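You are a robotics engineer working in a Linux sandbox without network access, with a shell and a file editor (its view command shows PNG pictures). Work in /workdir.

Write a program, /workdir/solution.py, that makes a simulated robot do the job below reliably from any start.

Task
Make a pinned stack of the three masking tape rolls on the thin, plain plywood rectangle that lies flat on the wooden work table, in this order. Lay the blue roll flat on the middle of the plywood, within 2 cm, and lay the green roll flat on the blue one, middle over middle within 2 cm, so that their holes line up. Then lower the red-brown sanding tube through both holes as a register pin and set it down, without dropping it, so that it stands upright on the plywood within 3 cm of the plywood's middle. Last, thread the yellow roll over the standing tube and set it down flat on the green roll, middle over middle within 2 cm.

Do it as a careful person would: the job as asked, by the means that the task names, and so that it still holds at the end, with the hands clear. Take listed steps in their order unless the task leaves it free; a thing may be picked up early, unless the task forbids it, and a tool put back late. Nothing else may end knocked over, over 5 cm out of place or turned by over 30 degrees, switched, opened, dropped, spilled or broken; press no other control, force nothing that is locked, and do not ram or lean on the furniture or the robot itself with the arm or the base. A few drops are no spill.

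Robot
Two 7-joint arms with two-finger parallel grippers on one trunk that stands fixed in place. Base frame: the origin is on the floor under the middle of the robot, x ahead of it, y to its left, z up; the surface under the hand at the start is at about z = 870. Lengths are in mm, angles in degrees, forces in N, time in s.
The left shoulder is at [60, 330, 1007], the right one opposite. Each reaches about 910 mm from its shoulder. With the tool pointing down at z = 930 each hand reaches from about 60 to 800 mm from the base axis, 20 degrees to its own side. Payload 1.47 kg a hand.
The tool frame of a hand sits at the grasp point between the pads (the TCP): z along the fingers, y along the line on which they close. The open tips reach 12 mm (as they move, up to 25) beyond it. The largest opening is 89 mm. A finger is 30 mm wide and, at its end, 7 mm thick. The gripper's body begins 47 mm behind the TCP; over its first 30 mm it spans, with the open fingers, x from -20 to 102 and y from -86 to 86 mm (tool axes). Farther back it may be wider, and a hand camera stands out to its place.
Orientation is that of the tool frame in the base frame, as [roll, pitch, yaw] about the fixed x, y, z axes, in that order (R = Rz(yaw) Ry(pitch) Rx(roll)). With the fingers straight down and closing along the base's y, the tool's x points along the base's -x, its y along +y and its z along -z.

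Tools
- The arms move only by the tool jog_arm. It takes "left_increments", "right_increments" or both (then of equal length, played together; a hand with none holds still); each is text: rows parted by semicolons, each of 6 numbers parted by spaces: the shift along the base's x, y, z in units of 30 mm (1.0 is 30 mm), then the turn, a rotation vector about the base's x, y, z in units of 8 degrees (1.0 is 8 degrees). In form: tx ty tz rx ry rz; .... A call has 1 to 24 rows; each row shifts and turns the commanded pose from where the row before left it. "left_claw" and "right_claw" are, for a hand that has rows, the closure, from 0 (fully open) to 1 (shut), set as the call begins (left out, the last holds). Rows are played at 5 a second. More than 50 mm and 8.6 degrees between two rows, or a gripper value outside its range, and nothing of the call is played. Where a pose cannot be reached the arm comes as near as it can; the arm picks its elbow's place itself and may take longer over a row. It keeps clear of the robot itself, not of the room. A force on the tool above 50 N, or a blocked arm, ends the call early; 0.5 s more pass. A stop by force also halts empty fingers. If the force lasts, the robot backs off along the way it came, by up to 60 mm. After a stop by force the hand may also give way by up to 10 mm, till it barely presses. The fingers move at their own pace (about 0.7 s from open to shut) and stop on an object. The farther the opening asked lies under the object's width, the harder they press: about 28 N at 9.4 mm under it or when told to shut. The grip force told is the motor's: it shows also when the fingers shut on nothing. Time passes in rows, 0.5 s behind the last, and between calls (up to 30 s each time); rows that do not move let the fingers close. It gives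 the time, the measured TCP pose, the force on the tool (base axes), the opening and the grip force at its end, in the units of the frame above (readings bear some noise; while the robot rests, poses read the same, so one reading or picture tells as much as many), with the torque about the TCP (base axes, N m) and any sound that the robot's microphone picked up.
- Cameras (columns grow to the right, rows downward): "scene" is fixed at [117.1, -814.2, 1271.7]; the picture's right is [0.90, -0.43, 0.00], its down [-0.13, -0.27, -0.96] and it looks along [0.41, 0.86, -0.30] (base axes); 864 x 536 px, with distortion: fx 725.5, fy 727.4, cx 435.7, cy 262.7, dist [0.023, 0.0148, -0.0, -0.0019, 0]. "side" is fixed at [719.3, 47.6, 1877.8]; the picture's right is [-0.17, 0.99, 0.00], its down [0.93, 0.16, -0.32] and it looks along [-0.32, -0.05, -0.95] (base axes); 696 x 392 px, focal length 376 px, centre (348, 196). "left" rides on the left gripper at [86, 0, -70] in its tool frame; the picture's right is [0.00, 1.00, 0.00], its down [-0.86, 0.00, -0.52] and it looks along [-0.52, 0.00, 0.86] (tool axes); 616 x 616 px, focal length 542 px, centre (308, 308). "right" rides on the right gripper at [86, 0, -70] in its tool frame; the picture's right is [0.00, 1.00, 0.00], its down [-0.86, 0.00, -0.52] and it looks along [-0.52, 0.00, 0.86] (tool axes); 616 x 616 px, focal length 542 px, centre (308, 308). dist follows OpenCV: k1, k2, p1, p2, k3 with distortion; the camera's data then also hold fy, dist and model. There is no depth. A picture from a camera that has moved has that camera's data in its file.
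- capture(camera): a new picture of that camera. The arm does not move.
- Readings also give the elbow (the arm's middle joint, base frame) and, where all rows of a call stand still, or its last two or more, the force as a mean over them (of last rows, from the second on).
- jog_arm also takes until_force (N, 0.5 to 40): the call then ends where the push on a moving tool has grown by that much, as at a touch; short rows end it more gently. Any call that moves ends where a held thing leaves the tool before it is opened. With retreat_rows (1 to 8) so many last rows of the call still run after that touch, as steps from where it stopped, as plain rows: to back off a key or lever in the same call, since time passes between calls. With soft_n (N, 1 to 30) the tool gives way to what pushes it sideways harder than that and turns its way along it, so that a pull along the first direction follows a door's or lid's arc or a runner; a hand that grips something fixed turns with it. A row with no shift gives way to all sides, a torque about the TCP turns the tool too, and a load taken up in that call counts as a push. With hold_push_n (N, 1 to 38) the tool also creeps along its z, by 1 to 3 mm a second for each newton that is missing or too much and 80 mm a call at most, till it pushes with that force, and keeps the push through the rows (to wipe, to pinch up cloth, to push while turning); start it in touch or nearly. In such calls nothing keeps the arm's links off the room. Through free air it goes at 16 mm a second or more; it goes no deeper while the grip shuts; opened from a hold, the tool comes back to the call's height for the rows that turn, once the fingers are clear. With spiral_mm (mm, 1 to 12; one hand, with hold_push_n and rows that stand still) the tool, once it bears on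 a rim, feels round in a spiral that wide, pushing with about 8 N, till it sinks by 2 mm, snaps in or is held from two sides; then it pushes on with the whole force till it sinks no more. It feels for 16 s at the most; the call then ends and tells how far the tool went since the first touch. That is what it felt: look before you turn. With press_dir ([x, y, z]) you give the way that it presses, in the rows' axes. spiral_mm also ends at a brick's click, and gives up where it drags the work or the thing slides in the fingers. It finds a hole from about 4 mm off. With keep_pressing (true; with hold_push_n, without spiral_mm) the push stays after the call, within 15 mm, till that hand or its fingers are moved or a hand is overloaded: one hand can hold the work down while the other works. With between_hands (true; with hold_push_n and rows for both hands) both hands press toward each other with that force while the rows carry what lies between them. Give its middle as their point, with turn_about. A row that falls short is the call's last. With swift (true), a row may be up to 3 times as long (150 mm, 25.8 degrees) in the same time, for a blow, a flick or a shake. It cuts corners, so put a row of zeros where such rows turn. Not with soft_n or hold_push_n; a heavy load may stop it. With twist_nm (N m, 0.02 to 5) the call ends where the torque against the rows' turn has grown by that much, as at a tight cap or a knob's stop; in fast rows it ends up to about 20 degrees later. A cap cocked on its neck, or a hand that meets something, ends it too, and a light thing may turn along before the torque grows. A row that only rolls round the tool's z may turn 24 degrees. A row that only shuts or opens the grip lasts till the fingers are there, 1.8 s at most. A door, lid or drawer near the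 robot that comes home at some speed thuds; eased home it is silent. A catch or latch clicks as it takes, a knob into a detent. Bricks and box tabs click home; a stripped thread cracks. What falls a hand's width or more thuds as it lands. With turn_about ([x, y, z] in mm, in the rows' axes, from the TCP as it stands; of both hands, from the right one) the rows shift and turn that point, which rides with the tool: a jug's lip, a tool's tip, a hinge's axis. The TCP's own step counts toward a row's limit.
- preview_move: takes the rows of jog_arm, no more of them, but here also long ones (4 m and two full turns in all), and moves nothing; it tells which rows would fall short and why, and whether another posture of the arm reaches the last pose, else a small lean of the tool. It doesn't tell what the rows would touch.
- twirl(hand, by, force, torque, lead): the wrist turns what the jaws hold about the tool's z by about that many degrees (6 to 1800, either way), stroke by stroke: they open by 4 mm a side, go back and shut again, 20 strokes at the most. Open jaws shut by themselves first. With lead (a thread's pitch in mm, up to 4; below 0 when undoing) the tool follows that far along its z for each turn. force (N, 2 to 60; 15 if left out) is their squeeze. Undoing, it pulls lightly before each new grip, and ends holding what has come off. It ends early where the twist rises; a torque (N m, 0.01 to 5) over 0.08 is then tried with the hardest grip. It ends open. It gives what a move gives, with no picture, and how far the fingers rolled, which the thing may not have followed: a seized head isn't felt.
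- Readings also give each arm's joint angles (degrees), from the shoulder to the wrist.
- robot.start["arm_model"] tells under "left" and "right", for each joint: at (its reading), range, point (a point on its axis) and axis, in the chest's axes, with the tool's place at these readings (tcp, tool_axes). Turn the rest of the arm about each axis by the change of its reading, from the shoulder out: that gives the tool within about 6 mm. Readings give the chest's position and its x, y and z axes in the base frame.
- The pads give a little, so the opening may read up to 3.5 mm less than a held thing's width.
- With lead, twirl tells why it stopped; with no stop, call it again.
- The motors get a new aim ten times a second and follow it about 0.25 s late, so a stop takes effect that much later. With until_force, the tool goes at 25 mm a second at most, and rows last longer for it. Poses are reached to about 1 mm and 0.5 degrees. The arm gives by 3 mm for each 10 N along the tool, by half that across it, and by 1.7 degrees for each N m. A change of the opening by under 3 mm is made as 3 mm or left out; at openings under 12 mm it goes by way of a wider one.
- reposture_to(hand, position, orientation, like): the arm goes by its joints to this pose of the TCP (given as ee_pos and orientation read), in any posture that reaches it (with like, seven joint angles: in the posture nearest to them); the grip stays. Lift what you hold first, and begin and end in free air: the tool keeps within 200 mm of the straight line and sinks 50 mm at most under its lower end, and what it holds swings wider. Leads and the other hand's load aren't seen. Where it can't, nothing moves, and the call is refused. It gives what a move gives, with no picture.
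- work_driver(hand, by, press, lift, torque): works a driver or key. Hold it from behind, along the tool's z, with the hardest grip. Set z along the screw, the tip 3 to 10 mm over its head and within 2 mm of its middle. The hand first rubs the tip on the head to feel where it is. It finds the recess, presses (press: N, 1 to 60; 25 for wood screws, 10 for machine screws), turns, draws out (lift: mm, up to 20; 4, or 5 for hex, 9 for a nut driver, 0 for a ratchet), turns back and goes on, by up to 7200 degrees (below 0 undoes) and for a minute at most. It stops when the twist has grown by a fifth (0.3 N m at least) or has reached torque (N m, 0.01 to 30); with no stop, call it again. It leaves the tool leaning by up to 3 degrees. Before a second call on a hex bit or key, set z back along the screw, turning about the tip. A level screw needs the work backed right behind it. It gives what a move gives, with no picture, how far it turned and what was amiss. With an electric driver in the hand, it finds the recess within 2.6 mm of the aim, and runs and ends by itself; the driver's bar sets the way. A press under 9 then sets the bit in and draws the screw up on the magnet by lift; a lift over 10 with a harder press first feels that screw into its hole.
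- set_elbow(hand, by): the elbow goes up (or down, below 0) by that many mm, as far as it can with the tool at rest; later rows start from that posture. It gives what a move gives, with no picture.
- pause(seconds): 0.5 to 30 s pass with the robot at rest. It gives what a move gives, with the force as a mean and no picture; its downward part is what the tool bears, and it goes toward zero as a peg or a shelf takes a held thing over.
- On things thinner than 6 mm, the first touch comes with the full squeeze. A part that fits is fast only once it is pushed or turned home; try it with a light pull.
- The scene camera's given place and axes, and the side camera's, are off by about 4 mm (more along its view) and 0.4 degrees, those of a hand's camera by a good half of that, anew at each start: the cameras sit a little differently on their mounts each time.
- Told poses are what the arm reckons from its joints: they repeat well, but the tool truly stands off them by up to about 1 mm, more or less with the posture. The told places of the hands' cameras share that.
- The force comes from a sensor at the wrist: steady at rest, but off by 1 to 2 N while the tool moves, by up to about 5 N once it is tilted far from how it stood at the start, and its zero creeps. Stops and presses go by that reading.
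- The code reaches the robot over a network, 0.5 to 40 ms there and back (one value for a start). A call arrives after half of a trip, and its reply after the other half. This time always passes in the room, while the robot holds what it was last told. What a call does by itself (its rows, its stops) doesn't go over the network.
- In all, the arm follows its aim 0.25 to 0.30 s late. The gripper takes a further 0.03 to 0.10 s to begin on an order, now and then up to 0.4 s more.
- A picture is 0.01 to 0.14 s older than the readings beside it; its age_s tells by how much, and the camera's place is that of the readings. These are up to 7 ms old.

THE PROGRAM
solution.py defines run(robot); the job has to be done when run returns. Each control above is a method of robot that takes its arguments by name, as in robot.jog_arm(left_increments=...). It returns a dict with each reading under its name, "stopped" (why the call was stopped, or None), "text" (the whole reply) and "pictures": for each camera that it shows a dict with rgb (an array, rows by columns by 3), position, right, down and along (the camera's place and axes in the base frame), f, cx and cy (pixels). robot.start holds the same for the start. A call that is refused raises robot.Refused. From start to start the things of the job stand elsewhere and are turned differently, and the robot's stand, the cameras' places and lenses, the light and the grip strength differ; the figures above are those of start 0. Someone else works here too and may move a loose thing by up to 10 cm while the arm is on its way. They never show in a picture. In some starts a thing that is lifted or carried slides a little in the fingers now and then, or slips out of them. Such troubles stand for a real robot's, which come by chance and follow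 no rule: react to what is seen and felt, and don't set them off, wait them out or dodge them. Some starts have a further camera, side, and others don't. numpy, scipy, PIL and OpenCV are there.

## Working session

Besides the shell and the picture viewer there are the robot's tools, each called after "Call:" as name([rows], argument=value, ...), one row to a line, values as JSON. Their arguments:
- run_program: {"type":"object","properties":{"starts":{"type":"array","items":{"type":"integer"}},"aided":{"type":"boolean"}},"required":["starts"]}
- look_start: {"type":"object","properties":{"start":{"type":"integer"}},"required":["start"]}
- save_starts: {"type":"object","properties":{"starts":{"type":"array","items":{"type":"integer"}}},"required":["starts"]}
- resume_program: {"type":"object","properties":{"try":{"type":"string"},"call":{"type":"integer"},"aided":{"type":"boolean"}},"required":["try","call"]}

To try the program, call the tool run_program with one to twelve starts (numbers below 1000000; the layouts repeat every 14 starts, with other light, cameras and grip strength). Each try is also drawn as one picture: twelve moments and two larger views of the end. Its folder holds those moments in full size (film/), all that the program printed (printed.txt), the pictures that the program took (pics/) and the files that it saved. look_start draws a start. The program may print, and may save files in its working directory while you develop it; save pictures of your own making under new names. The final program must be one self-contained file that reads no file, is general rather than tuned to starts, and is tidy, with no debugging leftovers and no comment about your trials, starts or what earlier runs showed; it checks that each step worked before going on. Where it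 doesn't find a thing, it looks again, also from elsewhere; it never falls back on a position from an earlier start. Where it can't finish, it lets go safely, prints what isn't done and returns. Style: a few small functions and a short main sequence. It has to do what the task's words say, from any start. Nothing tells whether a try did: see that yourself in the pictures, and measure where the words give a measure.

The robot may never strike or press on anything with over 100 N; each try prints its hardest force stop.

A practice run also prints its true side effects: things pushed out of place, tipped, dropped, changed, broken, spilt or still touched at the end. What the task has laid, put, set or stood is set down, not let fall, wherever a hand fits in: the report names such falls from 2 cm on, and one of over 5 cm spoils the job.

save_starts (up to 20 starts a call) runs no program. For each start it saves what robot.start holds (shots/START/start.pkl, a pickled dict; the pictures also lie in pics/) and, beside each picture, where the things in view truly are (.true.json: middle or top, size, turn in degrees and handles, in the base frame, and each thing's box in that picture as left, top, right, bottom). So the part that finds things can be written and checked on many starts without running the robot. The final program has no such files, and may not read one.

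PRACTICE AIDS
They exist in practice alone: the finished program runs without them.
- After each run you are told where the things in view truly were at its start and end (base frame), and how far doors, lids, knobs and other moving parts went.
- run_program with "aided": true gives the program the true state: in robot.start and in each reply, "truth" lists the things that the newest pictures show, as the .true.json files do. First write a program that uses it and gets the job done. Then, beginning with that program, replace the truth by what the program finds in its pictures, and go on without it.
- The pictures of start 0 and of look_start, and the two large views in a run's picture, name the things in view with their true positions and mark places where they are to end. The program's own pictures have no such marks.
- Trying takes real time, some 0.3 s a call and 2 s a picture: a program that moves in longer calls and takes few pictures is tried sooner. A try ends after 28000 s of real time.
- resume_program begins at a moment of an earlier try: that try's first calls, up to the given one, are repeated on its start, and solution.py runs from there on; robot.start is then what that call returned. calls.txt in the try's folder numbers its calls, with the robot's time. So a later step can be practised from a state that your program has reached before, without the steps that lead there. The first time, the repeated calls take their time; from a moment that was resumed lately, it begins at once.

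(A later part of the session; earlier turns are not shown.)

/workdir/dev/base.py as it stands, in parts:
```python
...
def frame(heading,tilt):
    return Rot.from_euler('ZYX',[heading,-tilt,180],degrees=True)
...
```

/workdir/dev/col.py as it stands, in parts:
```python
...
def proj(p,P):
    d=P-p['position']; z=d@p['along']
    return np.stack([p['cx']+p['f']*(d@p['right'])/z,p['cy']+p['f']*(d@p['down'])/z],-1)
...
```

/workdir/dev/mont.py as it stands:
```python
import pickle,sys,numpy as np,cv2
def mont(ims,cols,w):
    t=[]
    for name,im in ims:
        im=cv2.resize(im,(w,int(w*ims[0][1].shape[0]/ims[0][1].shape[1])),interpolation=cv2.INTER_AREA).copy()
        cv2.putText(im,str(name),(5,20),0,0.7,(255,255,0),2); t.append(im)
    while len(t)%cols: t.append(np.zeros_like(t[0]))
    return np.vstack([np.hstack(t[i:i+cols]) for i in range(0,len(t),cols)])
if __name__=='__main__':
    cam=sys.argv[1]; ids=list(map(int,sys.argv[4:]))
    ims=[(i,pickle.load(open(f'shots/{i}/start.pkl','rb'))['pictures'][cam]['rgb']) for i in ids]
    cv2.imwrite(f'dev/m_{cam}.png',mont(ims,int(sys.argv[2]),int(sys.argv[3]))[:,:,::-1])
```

View /workdir/dev/a.png

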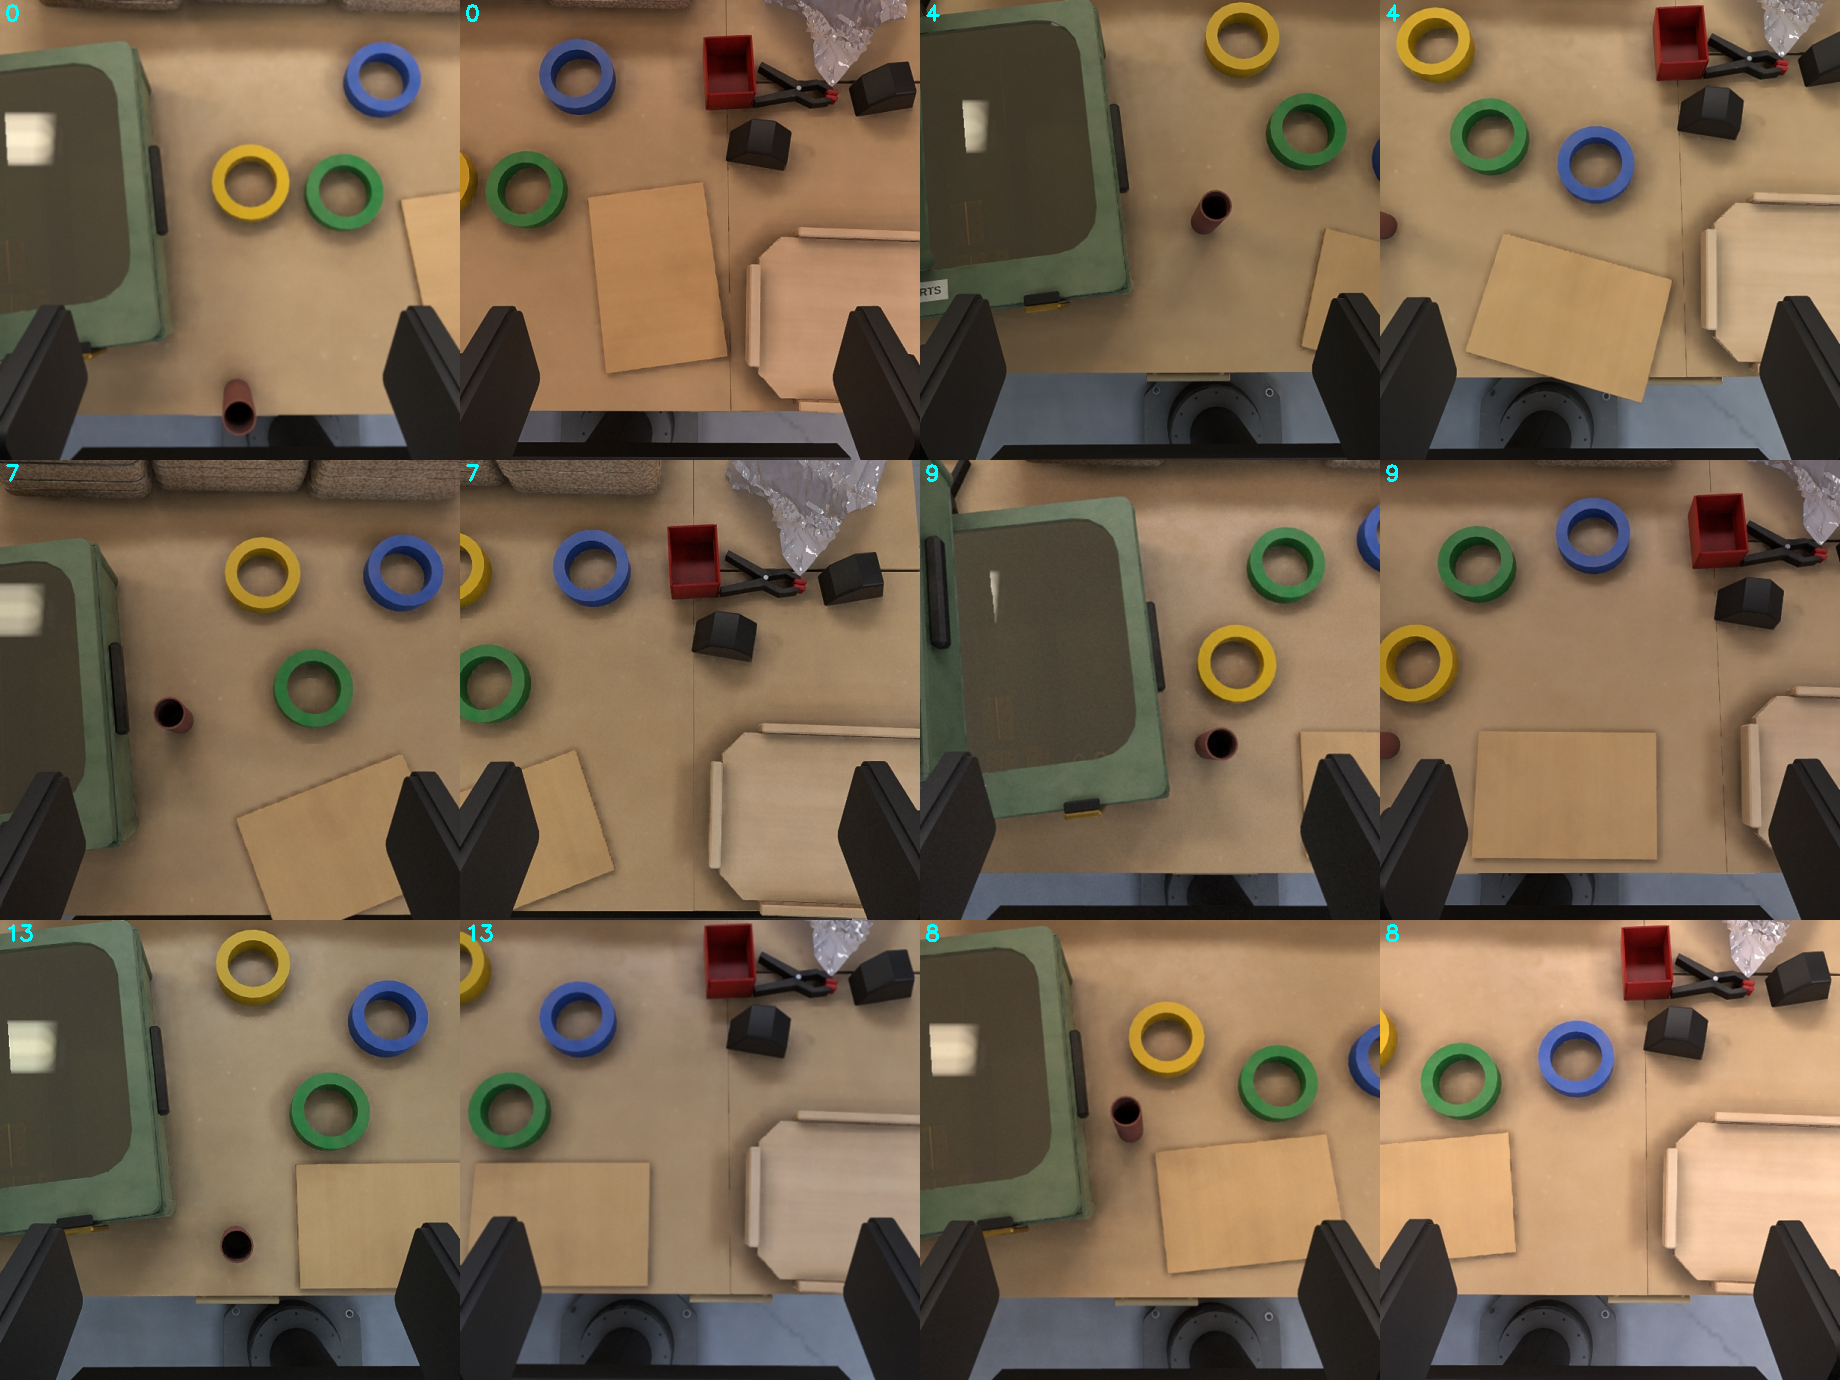

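```bash
cd /workdir; cat > dev/data.py <<'E'
import glob,json,cv2,numpy as np,pickle
def load(f):
    p=json.load(open(f[:-4]+'.json')); p={k:(np.array(v) if isinstance(v,list) else v) for k,v in p.items()}
    p['rgb']=cv2.imread(f)[:,:,::-1].copy(); return p
def truth(i):
    th={}
    for j in (i%14,i%14+14):
      for f in glob.glob(f'/workdir/shots/{j}/pics/*.true.json'):
        for t in json.load(open(f))['things']: th[(t['name'],tuple(t['centre']))]=t
    rolls=sorted([t['centre'] for k,t in th.items() if 'roll' in k[0]],key=lambda c:c[1])
    out=dict(zip(('blue','green','yellow'),map(np.array,rolls)))
    for k,t in th.items():
        if 'sleeve' in k[0]: out['tube']=np.array(t['centre'])
        if 'plywood' in k[0]: out['plywood']=np.array(t['centre']); out['yaw']=t['yaw']
    return out
def overview():
    for d in sorted(glob.glob('/workdir/runs/003_start*')):
        i=int(d.split('start')[1])
        yield i,[load(sorted(glob.glob(f'{d}/pics/0*_{c}.png'))[1]) for c in ('left','right')]
E
cat > dev/col2.py <<'E'
import sys; sys.path.insert(0,'dev')
from data import *
def proj(p,P):
    d=P-p['position']; z=d@p['along']
    return np.stack([p['cx']+p['f']*(d@p['right'])/z,p['cy']+p['f']*(d@p['down'])/z],-1)
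def sil(p,c,R,r,H):
    a=np.linspace(0,6.283,60); cir=lambda R,h:proj(p,c+np.c_[R*np.cos(a),R*np.sin(a),h+0*a]).round().astype(np.int32)
    m=np.zeros((616,616),np.uint8); cv2.fillConvexPoly(m,cv2.convexHull(np.vstack([cir(R,H/2),cir(R,-H/2)])),1)
    if r:
        h1=cv2.fillConvexPoly(np.zeros_like(m),cir(r,H/2),1); h2=cv2.fillConvexPoly(np.zeros_like(m),cir(r,-H/2),1); m[(h1&h2)>0]=0
    return m
img=np.zeros((2,900,900,3),np.float32)
cols={'blue':(1,.3,0),'green':(0,1,0),'yellow':(0,1,1),'tube':(1,0,1),'rest':(.5,.5,.5)}
acc={k:[[],[]] for k in cols}
for i,ps in overview():
    T=truth(i)
    for n,p in enumerate(ps):
        if n==1 and i in(3,10,11): continue
        L=np.log(cv2.GaussianBlur(p['rgb'].astype(np.float32),(0,0),1.2)+4)
        ab=np.stack([L[...,0]-L[...,1],L[...,1]-L[...,2]],-1)
        hsv=cv2.cvtColor(p['rgb'].astype(np.float32)/255,cv2.COLOR_RGB2HSV)
        wood=(abs(hsv[...,0]-31)<12)&(abs(hsv[...,1]-.37)<.17)&(hsv[...,2]>.42)
        ref=np.median(ab[wood],0); print(i,n,ref.round(2),np.median(hsv[wood],0).round(2),end='; ')
        rest=np.ones((616,616),bool)
        for k in ('blue','green','yellow','tube'):
            m=sil(p,T[k],*((18.5,0,110) if k=='tube' else (55,38,24)))
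            e=cv2.erode(m,np.ones((9,9)))>0; rest&=cv2.dilate(m,np.ones((21,21)))==0
            acc[k][0].append(ab[e]); acc[k][1].append(ab[e]-ref+[.19,.27])
        acc['rest'][0].append(ab[rest]); acc['rest'][1].append(ab[rest]-ref+[.19,.27])
for j in (0,1):
    for k,c in cols.items():
        v=np.vstack(acc[k][j]); H,_,_=np.histogram2d(v[:,1],v[:,0],900,[[-1.3,1.7],[-1.3,1.7]])
        H=cv2.GaussianBlur(H,(0,0),1)
        img[j]+=(np.log1p(H*4)/(3 if k!='rest' else 4))[...,None]*np.array(c)
out=[(np.clip(x,0,1)*255).astype(np.uint8) for x in img]
for o in out:
    for v in np.arange(-1.2,1.7,.2):
        x=int((v+1.3)*300); cv2.line(o,(x,0),(x,900),(50,50,50)); cv2.line(o,(0,x),(900,x),(50,50,50)); cv2.putText(o,'%.1f'%v,(x,12),0,.4,(255,255,255)); cv2.putText(o,'%.1f'%v,(0,x),0,.4,(255,255,255))
cv2.imwrite('dev/a.png',np.hstack(out))
E
python3 dev/col2.py
```

```text
0 0 [0.19 0.27] [32.    0.38  0.67]; 0 1 [0.28 0.33] [27.69  0.47  0.64]; 1 0 [0.14 0.22] [33.6   0.31  0.64]; 1 1 [0.18 0.24] [30.45  0.35  0.75]; 10 0 [0.21 0.27] [30.    0.39  0.62]; 11 0 [0.2  0.29] [32.07  0.39  0.66]; 12 0 [0.19 0.33] [33.91  0.42  0.58]; 12 1 [0.2  0.31] [32.5   0.41  0.71]; 13 0 [0.13 0.23] [36.28  0.31  0.58]; 13 1 [0.15 0.2 ] [30.7   0.31  0.6 ]; 3 0 [0.17 0.24] [31.7   0.34  0.66]; 4 0 [0.19 0.32] [33.44  0.41  0.56]; 4 1 [0.18 0.3 ] [33.68  0.39  0.68]; 5 0 [0.2  0.28] [31.23  0.39  0.69]; 5 1 [0.19 0.29] [32.5   0.39  0.75]; 7 0 [0.19 0.28] [32.05  0.39  0.56]; 7 1 [0.18 0.28] [32.4   0.38  0.6 ]; 8 0 [0.23 0.3 ] [30.53  0.42  0.69]; 8 1 [0.22 0.26] [28.89  0.39  0.84]; 9 0 [0.18 0.24] [30.77  0.35  0.6 ]; 9 1 [0.2  0.26] [30.    0.38  0.6 ]; 
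```

View /workdir/dev/a.png

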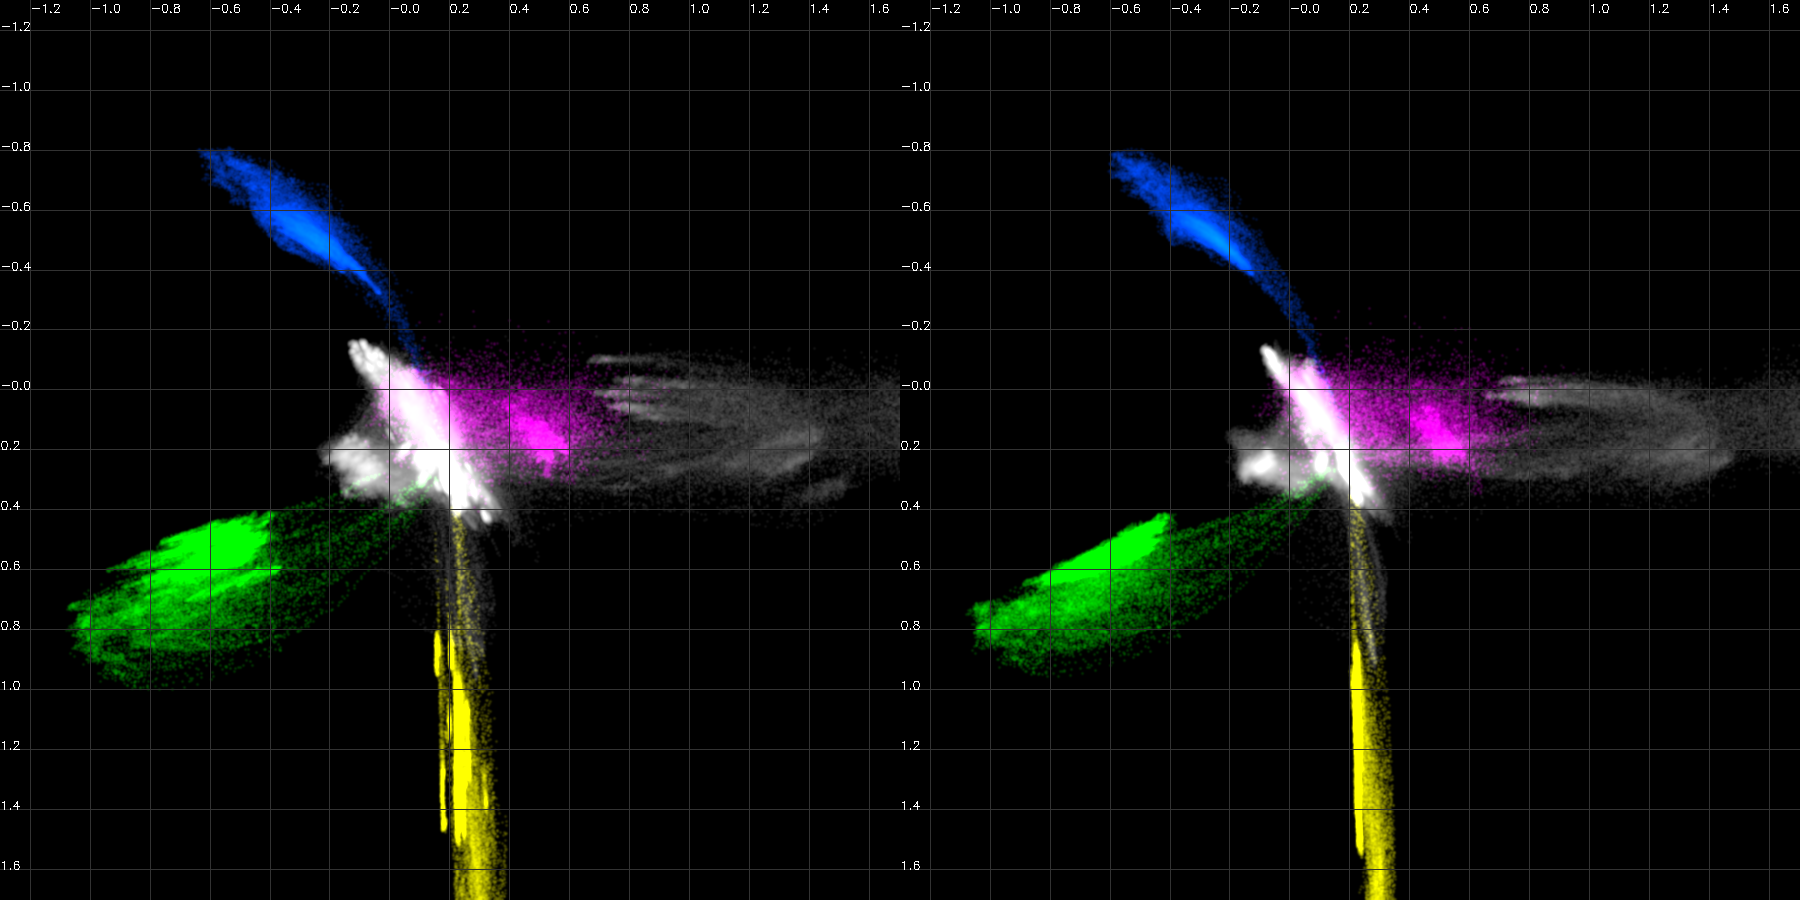

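```bash
cd /workdir; mkdir -p src; cat > src/a_see.py <<'E'
"""Stack three tape rolls on a plywood sheet, with a sanding tube as the register pin.

Each round surveys the table with the hand cameras, takes the first step that is not
yet done and carries it out, so that a thing that was moved or lost is simply found
and fetched again. Lengths are in mm and angles in degrees, in the base frame.
"""
from collections import namedtuple
from itertools import product

import cv2
import numpy as np
from scipy.spatial.transform import Rotation

UP = np.array([0.0, 0.0, 1.0])
TABLE = 870.0
SHEET_SIZE = (250.0, 170.0)
SHEET_TOP = TABLE + 6.0
CLUTTER_TOP = TABLE + 130.0       # taken as the height of whatever else is on the table

Shape = namedtuple("Shape", "radius wall height")
ROLL = Shape(55.0, 17.0, 24.0)
TUBE = Shape(18.5, 37.0, 110.0)   # counts as solid: its bore plays no part

# The steps in their order, with the height of each thing's underside in the stack.
SEATS = {"blue": SHEET_TOP, "green": SHEET_TOP + ROLL.height,
         "tube": SHEET_TOP, "yellow": SHEET_TOP + 2 * ROLL.height}


class Setback(Exception):
    """A step did not go as planned."""


# ---------------------------------------------------------------- geometry

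def unit(vector):
    return vector / np.linalg.norm(vector, axis=-1, keepdims=True)


def apart(a, b):
    """Distance between two points as seen from above."""
    return np.hypot(*(a[:2] - b[:2]))


def upright_to(axis):
    """The least turn that takes the vertical onto an axis."""
    return Rotation.align_vectors([axis], [UP])[0]


class Thing(namedtuple("Thing", "name centre axis")):
    """A roll or the tube, as a thick-walled cylinder."""

    @property
    def shape(self):
        return TUBE if self.name == "tube" else ROLL

    @property
    def lean(self):
        return np.degrees(np.arccos(min(1.0, abs(self.axis[2]))))

    @property
    def half_height(self):
        lean = np.radians(self.lean)
        return self.shape.height / 2 * np.cos(lean) + self.shape.radius * np.sin(lean)

    @property
    def bottom(self):
        return self.centre[2] - self.half_height

    def resting(self, place, bottom, axis=UP):
        """The same thing over a place, with its underside at the given height."""
        thing = self._replace(axis=axis)
        return thing._replace(centre=np.r_[place[:2], bottom + thing.half_height])

    def gap(self, points):
        """Distance of points from the surface, negative inside."""
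        radius, wall, height = self.shape
        offset = points - self.centre
        along = offset @ self.axis
        across = np.sqrt(np.abs(np.einsum("...i,...i", offset, offset) - along ** 2))
        return np.maximum(np.abs(across - radius + wall / 2) - wall / 2, np.abs(along) - height / 2)

    def core(self):
        """Points spread along the middle of the material."""
        radius, wall, height = self.shape
        angle = np.linspace(0, 8 * np.pi, 57)
        local = np.c_[(radius - wall / 2) * np.cos(angle), (radius - wall / 2) * np.sin(angle),
                      np.linspace(-0.4, 0.4, 57) * height]
        return self.centre + upright_to(self.axis).apply(local)


# ---------------------------------------------------------------- seeing

def grown(mask, pixels):
    disc = cv2.getStructuringElement(cv2.MORPH_ELLIPSE, (2 * pixels + 1, 2 * pixels + 1))
    return cv2.dilate(mask.astype(np.uint8), disc) > 0


def without_specks(mask, pixels):
    return grown(~grown(~mask, pixels), pixels)


def blobs(mask, join):
    """Pixel coordinates of a mask's larger patches; patches close together count as one."""
    count, labels = cv2.connectedComponents(grown(mask, join).astype(np.uint8))
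    labels = labels * mask
    sizes = np.bincount(labels.ravel(), minlength=count)
    return [cv2.findNonZero((labels == n).astype(np.uint8)).reshape(-1, 2)
            for n in 1 + np.argsort(-sizes[1:])[:4] if sizes[n] > 80]


class View:
    """A hand camera's picture, sorted by colour into the task's things and bare wood."""

    WOOD = np.array([0.19, 0.27])  # log(red / green) and log(green / blue) of the table

    def __init__(self, picture, cast=None):
        self.origin = np.array(picture["position"])
        self.axes = np.array([picture["right"], picture["down"], picture["along"]])
        self.focal, self.middle = picture["f"], np.array([picture["cx"], picture["cy"]])
        logs = np.log(cv2.GaussianBlur(picture["rgb"].astype(np.float32), (0, 0), 1.2) + 4)
        self.light, tint = logs[..., 0], logs[..., :2] - logs[..., 1:]
        woody = (np.abs(tint - self.WOOD).max(axis=2) < 0.16) & (self.light > np.log(90))
        if cast is None:
            cast = np.median(tint[woody], axis=0) - self.WOOD if woody.any() else np.zeros(2)
        self.cast = cast
        red, yellow = np.moveaxis(tint - cast, 2, 0)
        self.masks = {
            "blue": without_specks((yellow < -0.15) & (red + yellow < -0.33), 1),
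            "green": without_specks((red < -0.17) & (yellow - red > 0.64), 1),
            "yellow": without_specks((yellow > 0.62) & (np.abs(red - 0.28) < 0.25), 1),
            "tube": self.filled((red > 0.3) & (red - yellow > 0.17) & ~grown(red > 0.95, 4))}
        self.wood = ((red > 0.1) & (yellow > 0.13) & (yellow < 0.58) & (np.abs(yellow - red - 0.08) < 0.15)
                     & (self.light > np.log(55)))

    @staticmethod
    def filled(mask):
        """Fill each patch out to its hull, which takes in the tube's dark mouth."""
        full = np.zeros(mask.shape, np.uint8)
        for pixels in blobs(mask, 2):
            cv2.fillConvexPoly(full, cv2.convexHull(pixels), 1)
        return full > 0

    def rays(self, pixels):
        return unit(np.c_[(pixels - self.middle) / self.focal, np.ones(len(pixels))] @ self.axes)

    def on_level(self, pixels, height):
        rays = self.rays(pixels)
        return self.origin + rays * (height - self.origin[2]) / rays[:, 2:]

    def slopes(self, points):
        local = (points - self.origin) @ self.axes.T
        return local[..., :2] / np.maximum(local[..., 2:], 1.0)

    def sample(self, image, points):
        """The values that an image of this view has at points in space; NaN outside it."""
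        pixels = (self.middle + self.focal * self.slopes(points)).astype(np.float32)
        values = cv2.remap(image.astype(np.float32), pixels.reshape(-1, pixels.shape[-2], 2), None,
                           cv2.INTER_LINEAR, borderValue=np.nan)
        return values.reshape(points.shape[:-1])

    def behind_fingers(self, points):
        """Whether the wide open fingers may hide these points."""
        slopes = self.slopes(points)
        return (np.abs(slopes[..., 0]) > 0.33) & (slopes[..., 1] > 0.13)

    def outline(self, name):
        """Rays along the border of a colour, and whether each is a free edge against wood."""
        mask = self.masks[name]
        border = mask & grown(~mask, 1)
        free = grown(self.wood & ~grown(mask, 2), 5)
        rows, columns = np.nonzero(border)
        return self.rays(np.c_[columns, rows]), free[rows, columns]

    def misses(self, thing, rays, samples=160):
        """By how much rays pass a thing's silhouette; negative where they hit it."""
        depths = (rays @ (thing.centre - self.origin))[:, None] + np.linspace(-62, 62, samples)
        return thing.gap(self.origin + rays[:, None] * depths[..., None]).min(axis=1)


def fit(view, guess, rise=0.0, lean=0.0):
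    """Move a guess till its silhouette matches the picture; None if it cannot be made to.

    Its height and lean are expected to be off by about `rise` and `lean`. An edge that
    does not border on wood may be where something hides the thing, so it need only lie
    within the silhouette.
    """
    rays, free = view.outline(guess.name)
    near = np.flatnonzero(view.misses(guess, rays, 20) < 25)
    if len(near) < 50:
        return None
    near = near[np.linspace(0, len(near) - 1, 160).astype(int)]
    rays, free = rays[near], free[near]
    spread = np.array([30.0, 30.0, rise, lean, lean])
    across = np.radians(upright_to(guess.axis).as_matrix().T[:2])

    def moved(change):
        return Thing(guess.name, guess.centre + change[:3], unit(guess.axis + change[3:] @ across))

    def errors(change):
        misses = view.misses(moved(change), rays)
        return np.where(free, misses, np.maximum(misses, -1.5))

    change, loose = np.zeros(5), spread > 0
    stiffness = np.diag(10 / spread[loose] ** 2)
    for scale in (12, 12, 8, 8, 5, 5, 3, 3, 2, 2, 1, 1, 1):
        now = errors(change)
        slope = np.array([errors(change + step) - errors(change - step) for step in 0.5 * np.eye(5)[loose]])
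        weighted = slope / (1 + (now / scale) ** 2)
        change[loose] -= np.linalg.solve(weighted @ slope.T + stiffness + 0.3 * np.eye(loose.sum()),
                                         weighted @ now + stiffness @ change[loose])
    thing = moved(change)
    matched = np.mean(np.abs(errors(change)) < 2.5)
    bare = np.mean(view.sample(view.wood & ~view.masks[guess.name], thing.core()) > 0.5)
    return thing if matched > 0.85 and bare < 0.1 else None


def visible_part(view, thing):
    return np.mean(view.sample(view.masks[thing.name], thing.core()) > 0.5)


def settled(view, thing):
    """Fit a thing anew as resting squarely on the table or the stack, if it seems to."""
    if thing.name == "tube":
        levels, slack = [TABLE, SHEET_TOP], 35
    else:
        levels, slack = [TABLE] + [SHEET_TOP + n * ROLL.height for n in range(3)], 9
    level = min(levels, key=lambda height: abs(height - thing.bottom))
    if abs(level - thing.bottom) > slack:
        return thing
    if thing.lean < 9:
        return fit(view, thing.resting(thing.centre, level)) or thing
    if thing.name == "tube" and thing.lean > 70:
        return fit(view, thing.resting(thing.centre, TABLE, unit(thing.axis * [1, 1, 0]))) or thing
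    return thing


def guesses(view, name):
    """Ways in which the patches of a thing's colour could be that thing."""
    for pixels in blobs(view.masks[name], 8):
        thing = Thing(name, np.zeros(3), UP)
        points = view.on_level(pixels, TABLE + thing.half_height)[:, :2].astype(np.float32)
        middle = np.array(cv2.minEnclosingCircle(points)[0])
        lengthwise = np.r_[np.linalg.eigh(np.cov(points.T))[1][:, 1], 0]
        sideways = np.cross(lengthwise, UP)
        toward = lengthwise if name == "tube" else sideways
        for axis in (UP, toward, unit(UP + toward), unit(UP - toward)):
            yield thing.resting(middle, TABLE, axis)


def search(views, name):
    """Find a thing wherever and however it lies, in the view that shows most of it."""
    best, most = None, 0.45
    for view in views:
        for guess in guesses(view, name):
            thing = fit(view, guess, rise=15, lean=15)
            if thing and thing.bottom > TABLE - 30 and visible_part(view, thing) > most:
                best, most = settled(view, thing), visible_part(view, thing)
                break
    return best


def find_sheet(views):
    """The middle of the plywood: the rectangle of its size that is brighter than its surround."""
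    step = 2.0
    grid = np.stack([*np.meshgrid(np.arange(60, 940, step), np.arange(-480, 480, step))], axis=-1)
    grid = np.dstack([grid, np.full(grid.shape[:2], SHEET_TOP)])
    slopes, seen = np.zeros((2, *grid.shape[:2])), np.zeros(grid.shape[:2])
    for view in views:
        light = np.where(view.behind_fingers(grid), np.nan, view.sample(view.light, grid))
        slope = np.array(np.gradient(light))
        valid = np.isfinite(slope).all(axis=0)
        on_wood = grown(view.sample(view.wood, grid) > 0.5, 1)
        slopes += np.where(valid & on_wood, slope / np.hypot(np.hypot(*slope), 0.025), 0)
        seen += valid
    slopes = [cv2.GaussianBlur(part, (0, 0), 1.0) for part in slopes / np.maximum(seen, 1)]
    inflow = -(np.gradient(slopes[0], axis=0) + np.gradient(slopes[1], axis=1)).astype(np.float32)
    patch = np.stack(np.meshgrid(*[np.arange(-80, 81) * step] * 2), axis=-1)
    best = np.zeros(seen.shape, np.float32)
    for angle in np.radians(np.arange(0, 180, 2)):
        axes = np.array([[np.cos(angle), -np.sin(angle)], [np.sin(angle), np.cos(angle)]])
        inside = np.clip((np.divide(SHEET_SIZE, 2) - np.abs(patch @ axes)).min(axis=2) / step + 0.5, 0, 1)
        best = np.maximum(best, cv2.filter2D(inflow, -1, inside.astype(np.float32)))
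    edged = best / (2 * sum(SHEET_SIZE) / step)
    return grid.reshape(-1, 3)[edged.argmax()] if edged.max() > 0.4 else None


def clutter_distance(view):
    """For each pixel, how far it is from anything but bare wood and the task's things."""
    known = grown(np.any(list(view.masks.values()), axis=0), 7)
    clutter = without_specks(~view.wood & ~known, 3)
    rows, columns = np.indices(clutter.shape).reshape(2, -1)
    hidden = view.behind_fingers(view.origin + 100 * view.rays(np.c_[columns, rows])).reshape(clutter.shape)
    distance = cv2.distanceTransform((~clutter | hidden).astype(np.uint8), cv2.DIST_L2, 3)
    return np.where(hidden, np.nan, np.minimum(distance, 200))

E
cat > dev/t1.py <<'E'
import sys,time; sys.path.insert(0,'dev')
from data import *
src=open('src/a_see.py').read().replace("    return grid.reshape(-1, 3)[edged","    DBG['edged']=edged\n    return grid.reshape(-1, 3)[edged")
DBG={}
exec(src)
ims=[]
for i,ps in overview():
    T=truth(i)
    if i in(3,10,11): ps=ps[:1]
    t=time.time(); vs=[View(p) for p in ps]; line=f'{i}: '
    for n in SEATS:
        th=search(vs,n); line+=f' {n} '+('None' if th is None else f'{(th.centre-T[n]).round(1)} {th.lean:.0f}')
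    t1=time.time(); s=find_sheet(vs); e=DBG['edged'].copy(); m=e.max(); y,x=np.unravel_index(e.argmax(),e.shape); cv2.circle(e,(int(x),int(y)),10,0,-1)
    print(line,'sheet',None if s is None else (s-T['plywood'])[:2],'%.2f %.2f'%(m,e.max()),'t %.1f %.1f'%(t1-t,time.time()-t1))
    if i in(0,4,7,13):
        for v,p in zip(vs,ps):
            im=p['rgb'].copy(); d=clutter_distance(v)
            im[d==0]=im[d==0]//2+np.array([100,0,100],np.uint8)
            for m in v.masks.values(): im[m&grown(~m,1)]=255
            ims.append((i,im))
from mont import mont
cv2.imwrite('dev/a.png',mont(ims,4,460)[:,:,::-1])
E
python3 dev/t1.py
```

```text
0:  blue [  7.8  -6.9 -17.4] 2 green [  3.4  -5.  -17.4] 3 tube [-0.7 -0.2  0. ] 0 yellow [-0.6 -0.5  0. ] 0 sheet [1. 1.] 0.56 0.48 t 2.4 0.7
1:  blue [  7.2   4.1 -18.1] 4 green [  3.5  -1.5 -15.1] 2 tube [-2.   4.8  0. ] 0 yellow [-1.8  4.5  0. ] 0 sheet [0. 3.] 0.58 0.44 t 2.4 0.7
10:  blue [  7.3 -13.2 -16.2] 1 green [  1.8  -9.9 -13.2] 2 tube [-1.6 -4.5  0. ] 0 yellow [-2.5 -5.6  0. ] 0 sheet None 0.34 0.34 t 0.6 0.6
11:  blue [  9.   -7.  -12.9] 2 green [  8.4  -2.3 -12.6] 3 tube [3.4 1.3 0. ] 0 yellow [4.6 1.7 0. ] 0 sheet [3. 0.] 0.42 0.40 t 0.6 0.7
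12:  blue [  2.3   1.1 -10.6] 4 green [  9.   -6.1 -12.9] 2 tube [ 0.6 -1.1  0. ] 0 yellow [ 1.5 -1.6  0. ] 0 sheet [-1.  0.] 0.60 0.51 t 2.3 0.7
13:  blue [  9.3  -8.3 -12.1] 2 green [ 3.8 -4.5 -7.6] 2 tube [-0.4 -1.5  0. ] 0 yellow [ 3.3 -0.8  0. ] 0 sheet [ 239. -463.] 0.57 0.57 t 2.4 0.7
3:  blue [ 11.   -6.1 -16.4] 1 green [  5.9  -0.8 -14.3] 3 tube [2.8 5.1 0. ] 0 yellow [2.6 2.6 0. ] 0 sheet None 0.36 0.36 t 0.6 0.7
4:  blue [  4.5  -0.9 -13.1] 4 green [ 9.5 -8.3 -9.1] 2 tube [ 4.5 -3.7  0. ] 0 yellow [ 6.7 -3.4  0. ] 0 sheet [-1. -2.] 0.60 0.41 t 2.9 0.7
5:  blue [  5.6   7.4 -10.6] 5 green [  3.2  -6.4 -10.2] 3 tube [ 1.7 -1.4  0. ] 0 yellow [ 2.4 -2.7  0. ] 0 sheet [ 251. -460.] 0.51 0.43 t 2.1 0.7
7:  blue [  3.   -6.7 -13.2] 1 green [ -1.1  -3.1 -11.7] 3 tube [-2.6 -0.4  0. ] 0 yellow [-3.  -0.6  0. ] 0 sheet [ 253. -471.] 0.45 0.42 t 2.5 0.7
8:  blue [  7.    2.1 -17.2] 3 green [  4.6  -3.5 -15.3] 3 tube [-1.   1.5  0. ] 0 yellow [-1.2  1.8  0. ] 0 sheet [1. 0.] 0.59 0.56 t 2.4 0.7
9:  blue [ 11.5   0.4 -15. ] 3 green [  7.5  -5.6 -15.4] 2 tube [0.6 0.8 0. ] 0 yellow [0.7 0.5 0. ] 0 sheet [ 2. -1.] 0.53 0.53 t 2.9 0.7
```

View /workdir/dev/a.png

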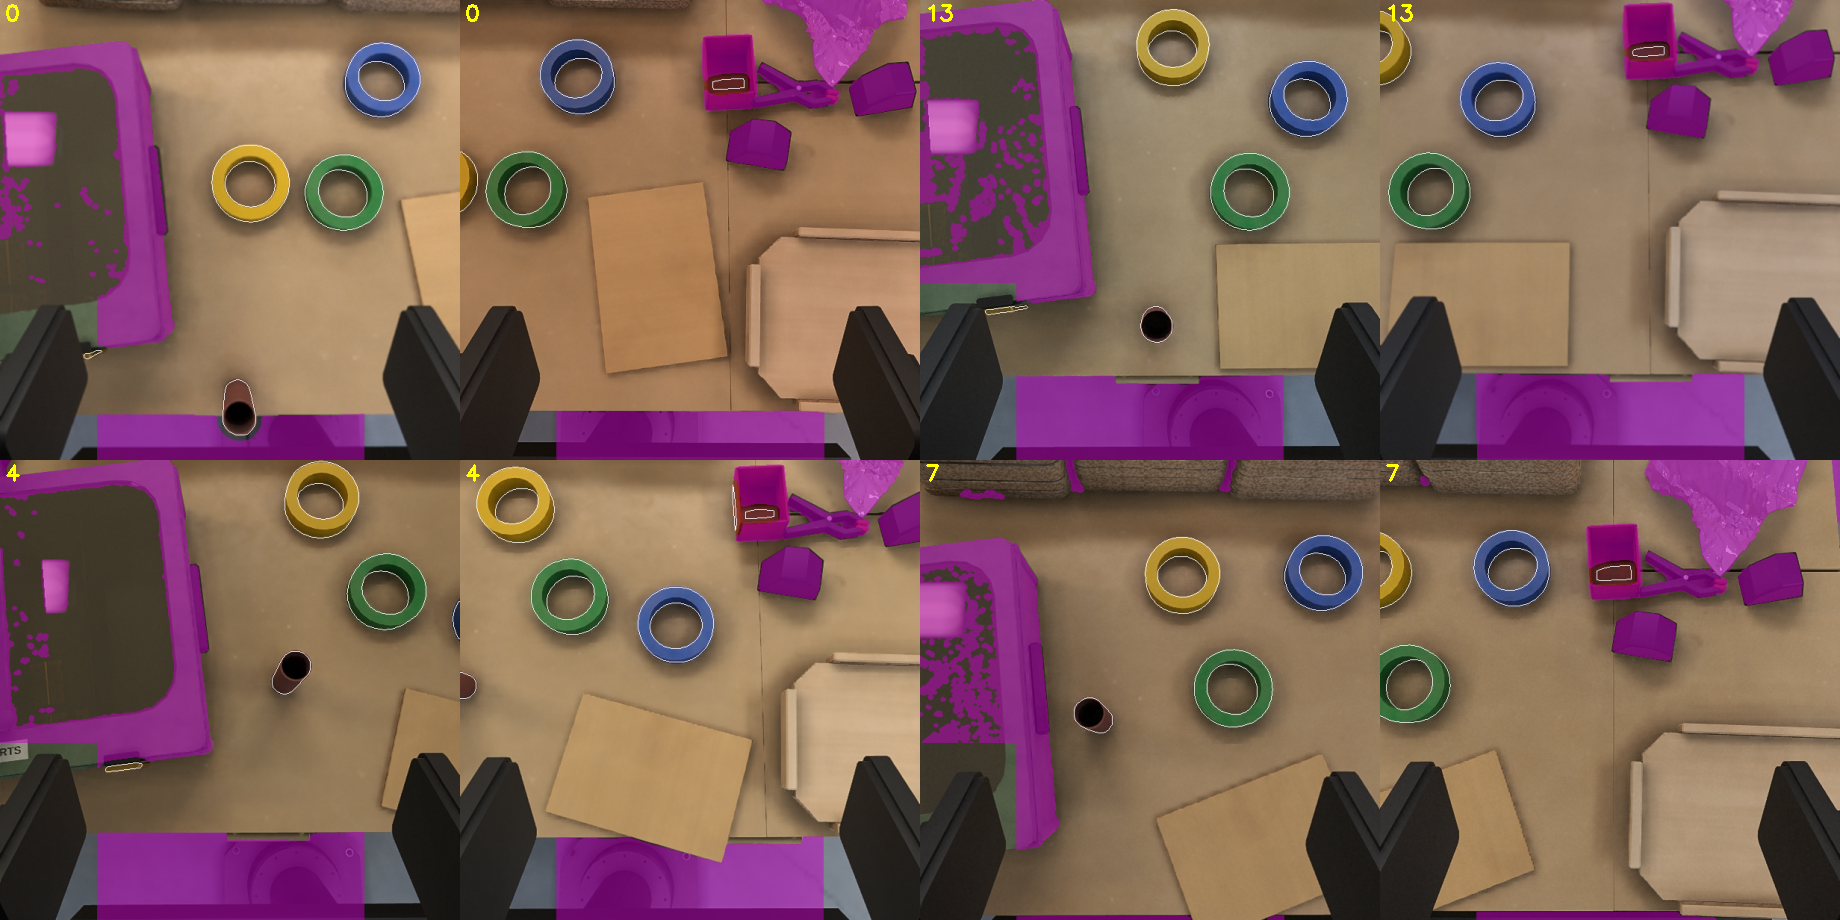

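```bash
cd /workdir; cat > dev/t2.py <<'E'
import sys,time,pickle; sys.path.insert(0,'dev')
from data import *
from scipy.optimize import least_squares
exec(open('src/a_see.py').read())
def sets():
    for i,ps in overview():
        for p in ps[:1 if i in(3,10,11) else 2]: yield 'far',i,p
    for i in range(20):
        s=pickle.load(open(f'shots/{i}/start.pkl','rb'))
        for c in('left','right'): yield 'near',i,s['pictures'][c]
res={}
for kind,i,p in sets():
    T=truth(i); v=View(p)
    for n in SEATS:
        th=Thing(n,T[n],UP)
        if visible_part(v,th)<.97: continue
        rays,free=v.outline(n); k=(v.misses(th,rays,20)<15)&free; rays=rays[k][::3]
        if len(rays)<40: continue
        def err(x):
            global ROLL,TUBE
            if n=='tube': TUBE=Shape(x[2],2*x[2],110)
            else: ROLL=Shape(x[2],x[2]-x[3],24)
            return v.misses(Thing(n,T[n]+[x[0]-100,x[1]-100,0],UP),rays,400)
        r=least_squares(err,[100,100,18.5 if n=='tube' else 55,38],diff_step=3e-3,loss='soft_l1')
        res.setdefault((kind,n),[]).append([r.x[2],r.x[3],np.std(r.fun)])
for k,v in res.items(): print(k,len(v),np.mean(v,0).round(2),np.std(v,0).round(2))
E
python3 dev/t2.py
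```

```text
('far', 'blue') 14 [53.32 38.71  0.39] [0.27 0.16 0.03]
('far', 'green') 20 [53.51 38.42  0.39] [0.24 0.22 0.03]
('far', 'yellow') 14 [54.53 37.38  0.42] [0.31 0.37 0.11]
('far', 'tube') 10 [17.75 38.    0.34] [0.14 0.   0.07]
('near', 'tube') 18 [18.15 38.    0.25] [0.23 0.   0.07]
('near', 'yellow') 16 [54.02 37.69  0.34] [0.54 0.19 0.09]
('near', 'blue') 13 [53.14 38.89  0.36] [0.51 0.17 0.03]
('near', 'green') 7 [53.28 39.01  0.32] [0.34 0.27 0.05]
```

```bash
cd /workdir; python3 - <<'E'
s=open('src/a_see.py').read()
s=s.replace("ROLL = Shape(55.0, 17.0, 24.0)","ROLL = Shape(54.0, 16.0, 24.0)")
s=s.replace("border = mask & grown(~mask, 1)","border = grown(mask, 1) & grown(~mask, 1)")
s=s.replace("""    spread = np.array([30.0, 30.0, rise, lean, lean])
""","""    spread = np.array([30.0, 30.0, rise, lean, lean, 0.5])  # the last is the blur of the edges
""")
s=s.replace("change[3:] @ across","change[3:5] @ across")
s=s.replace("misses = view.misses(moved(change), rays)\n","misses = view.misses(moved(change), rays) - change[5]\n")
s=s.replace("np.zeros(5), spread > 0","np.zeros(6), spread > 0").replace("np.eye(5)[loose]","np.eye(6)[loose]")
s=s.replace("stiffness = np.diag(10 / spread[loose] ** 2)","stiffness = np.diag(3 / spread[loose] ** 2)")
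s=s.replace("(red > 0.1) & (yellow > 0.13)","(red > 0.125) & (yellow > 0.13)")
a=s.index("def find_sheet"); b=s.index("def clutter_distance")
s=s[:a]+'''def edges_on(view, grid):
    """Over a grid of points: the way up the nearest sharp edge, and how unlike plain wood it is."""
    light = np.where(view.behind_fingers(grid), np.nan, view.sample(view.light, grid))
    slope = np.dstack(np.gradient(light))
    weight = np.sum(slope ** 2, axis=2, keepdims=True) ** 3
    slope = cv2.GaussianBlur(slope * weight, (5, 5), 1.5) / (cv2.GaussianBlur(weight, (5, 5), 1.5) + 1e-30)[..., None]
    size = np.linalg.norm(slope, axis=2) + 1e-9
    sharp = np.clip(size / 0.02 - 1, 0, 1)
    unlike = np.maximum(sharp, 1 - view.sample(view.wood, grid))
    on_thing = view.sample(grown(np.any(list(view.masks.values()), axis=0), 12), grid)
    return np.dstack([slope * (sharp / size)[..., None], unlike]) * (1 - on_thing)[..., None]


def find_sheet(views):
    """The middle of the plywood: a plain rectangle of its size, brighter than what borders it."""
    step = 2.0
    x, y = np.meshgrid(np.arange(60, 940, step), np.arange(-480, 480, step))
    grid = np.dstack([x, y, np.full(x.shape, SHEET_TOP)])
    maps = np.array([edges_on(view, grid) for view in views])
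    up_y, up_x, unlike = np.moveaxis(np.nansum(maps, axis=0) / np.isfinite(maps).sum(axis=0).clip(1), 2, 0)
    # Summed over an area, the inflow tells how much of its border gets brighter inward.
    inflow = -(np.gradient(up_y, axis=0) + np.gradient(up_x, axis=1))
    patch = np.dstack(np.meshgrid(*[np.arange(-80, 81) * step] * 2))
    score = np.zeros(x.shape)
    for angle in np.radians(np.arange(0, 180, 2)):
        axes = np.array([[np.cos(angle), -np.sin(angle)], [np.sin(angle), np.cos(angle)]])
        depth = (np.divide(SHEET_SIZE, 2) - np.abs(patch @ axes)).min(axis=2)
        whole, inner = np.clip(depth / step + 0.5, 0, 1), depth > 10
        edged = cv2.filter2D(inflow, -1, whole) * step / (2 * sum(SHEET_SIZE))
        score = np.maximum(score, edged - 3 * cv2.filter2D(unlike, -1, inner / inner.sum()))
    return grid.reshape(-1, 3)[score.argmax()] if score.max() > 0.55 else None


'''+s[b:]
open('src/a_see.py','w').write(s)
t=open('dev/t1.py').read().replace('"    return grid.reshape(-1, 3)[edged","    DBG[\'edged\']=edged\\n    return grid.reshape(-1, 3)[edged"','"    return grid.reshape(-1, 3)[score","    DBG[\'edged\']=score\\n    return grid.reshape(-1, 3)[score"')
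t=t.replace("vs=[View(p) for p in ps]; line","vs=[View(p) for p in ps]; settled0=DBG.setdefault('s',settled); settled=lambda v,t:(print('(%.0f,%.0f)'%(t.centre[2]-T[t.name][2],t.lean),end=''),settled0(v,t))[1]; line")
open('dev/t1.py','w').write(t)
E
python3 dev/t1.py
```

```text
(-4,0)(-3,1)(-1,0)(1,3)0:  blue [-1.8  0.1  0. ] 0 green [-0.9 -0.2  0. ] 0 tube [-0.4 -0.2  0. ] 0 yellow [-0.7 -0.4  0. ] 0 sheet [1. 3.] 0.97 0.44 t 2.9 1.3
(-1,1)(-1,1)(1,1)(4,3)1:  blue [0.4 3.1 0. ] 0 green [-2.9  4.1  0. ] 0 tube [-1.9  4.9  0. ] 0 yellow [-1.9  4.6  0. ] 0 sheet [0. 5.] 0.88 0.40 t 2.8 1.2
(-2,0)(-0,0)(-1,1)(-1,1)10:  blue [-3.4 -5.4  0. ] 0 green [-2.5 -5.2  0. ] 0 tube [-1.6 -4.5  0. ] 0 yellow [-2.8 -5.4  0. ] 0 sheet None 0.51 0.38 t 0.8 1.2
(3,1)(1,1)(-2,1)(2,1)11:  blue [ 3.7 -0.4  0. ] 0 green [4.3 0.4 0. ] 0 tube [3.4 1.2 0. ] 0 yellow [4.6 1.6 0. ] 0 sheet [7. 2.] 0.60 0.36 t 0.8 1.2
(2,0)(-1,1)(0,0)(3,1)12:  blue [0.1 0.2 0. ] 0 green [ 1.3 -2.4  0. ] 0 tube [ 0.7 -1.   0. ] 0 yellow [ 1.5 -1.8  0. ] 0 sheet [ 1. -2.] 0.88 0.41 t 2.9 1.3
(3,1)(5,1)(1,0)(1,1)13:  blue [ 3.3 -3.2  0. ] 0 green [ 0.3 -1.2  6. ] 0 tube [-0.3 -1.4  0. ] 0 yellow [ 2.9 -0.8  0. ] 0 sheet [ 3. -3.] 0.93 0.50 t 3.0 1.3
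(-4,0)(-0,1)(1,1)(-3,2)3:  blue [0.8 3.1 0. ] 0 green [2.5 2.4 0. ] 0 tube [2.9 4.4 0. ] 0 yellow [2.4 2.6 0. ] 0 sheet None 0.48 0.36 t 0.9 1.3
(2,1)(3,1)(1,1)(3,1)4:  blue [ 0.5 -1.2  0. ] 0 green [ 5.7 -4.6  0. ] 0 tube [ 4.4 -3.5  0. ] 0 yellow [ 6.6 -3.4  0. ] 0 sheet [ 1. -4.] 0.88 0.39 t 3.6 1.3
(-1,2)(1,1)(3,1)(1,0)(1,1)5:  blue [3.2 6.1 0. ] 0 green [ 0.8 -3.   0. ] 0 tube [ 1.6 -1.4  0. ] 0 yellow [ 2.2 -2.7  0. ] 0 sheet [1. 2.] 0.77 0.26 t 2.8 1.3
(1,1)(0,2)(-1,0)(0,1)7:  blue [-3.  -0.7  0. ] 0 green [-2.9 -0.9  0. ] 0 tube [-2.7 -0.5  0. ] 0 yellow [-3.3 -0.7  0. ] 0 sheet [-1. -1.] 0.69 0.33 t 3.3 1.4
(-1,1)(1,1)(-4,0)(0,2)8:  blue [0.3 0.6 0. ] 0 green [-0.3  1.3  0. ] 0 tube [-1.1  1.4  0. ] 0 yellow [-1.5  1.8  0. ] 0 sheet [1. 0.] 0.93 0.63 t 3.1 1.5
(0,1)(-1,0)(4,1)(3,3)9:  blue [ 3.1 -0.3  0. ] 0 green [-0.1 -0.3  0. ] 0 tube [0.5 1.7 6. ] 0 yellow [0.6 0.6 0. ] 0 sheet [ 2. -3.] 0.79 0.52 t 3.8 1.5
```

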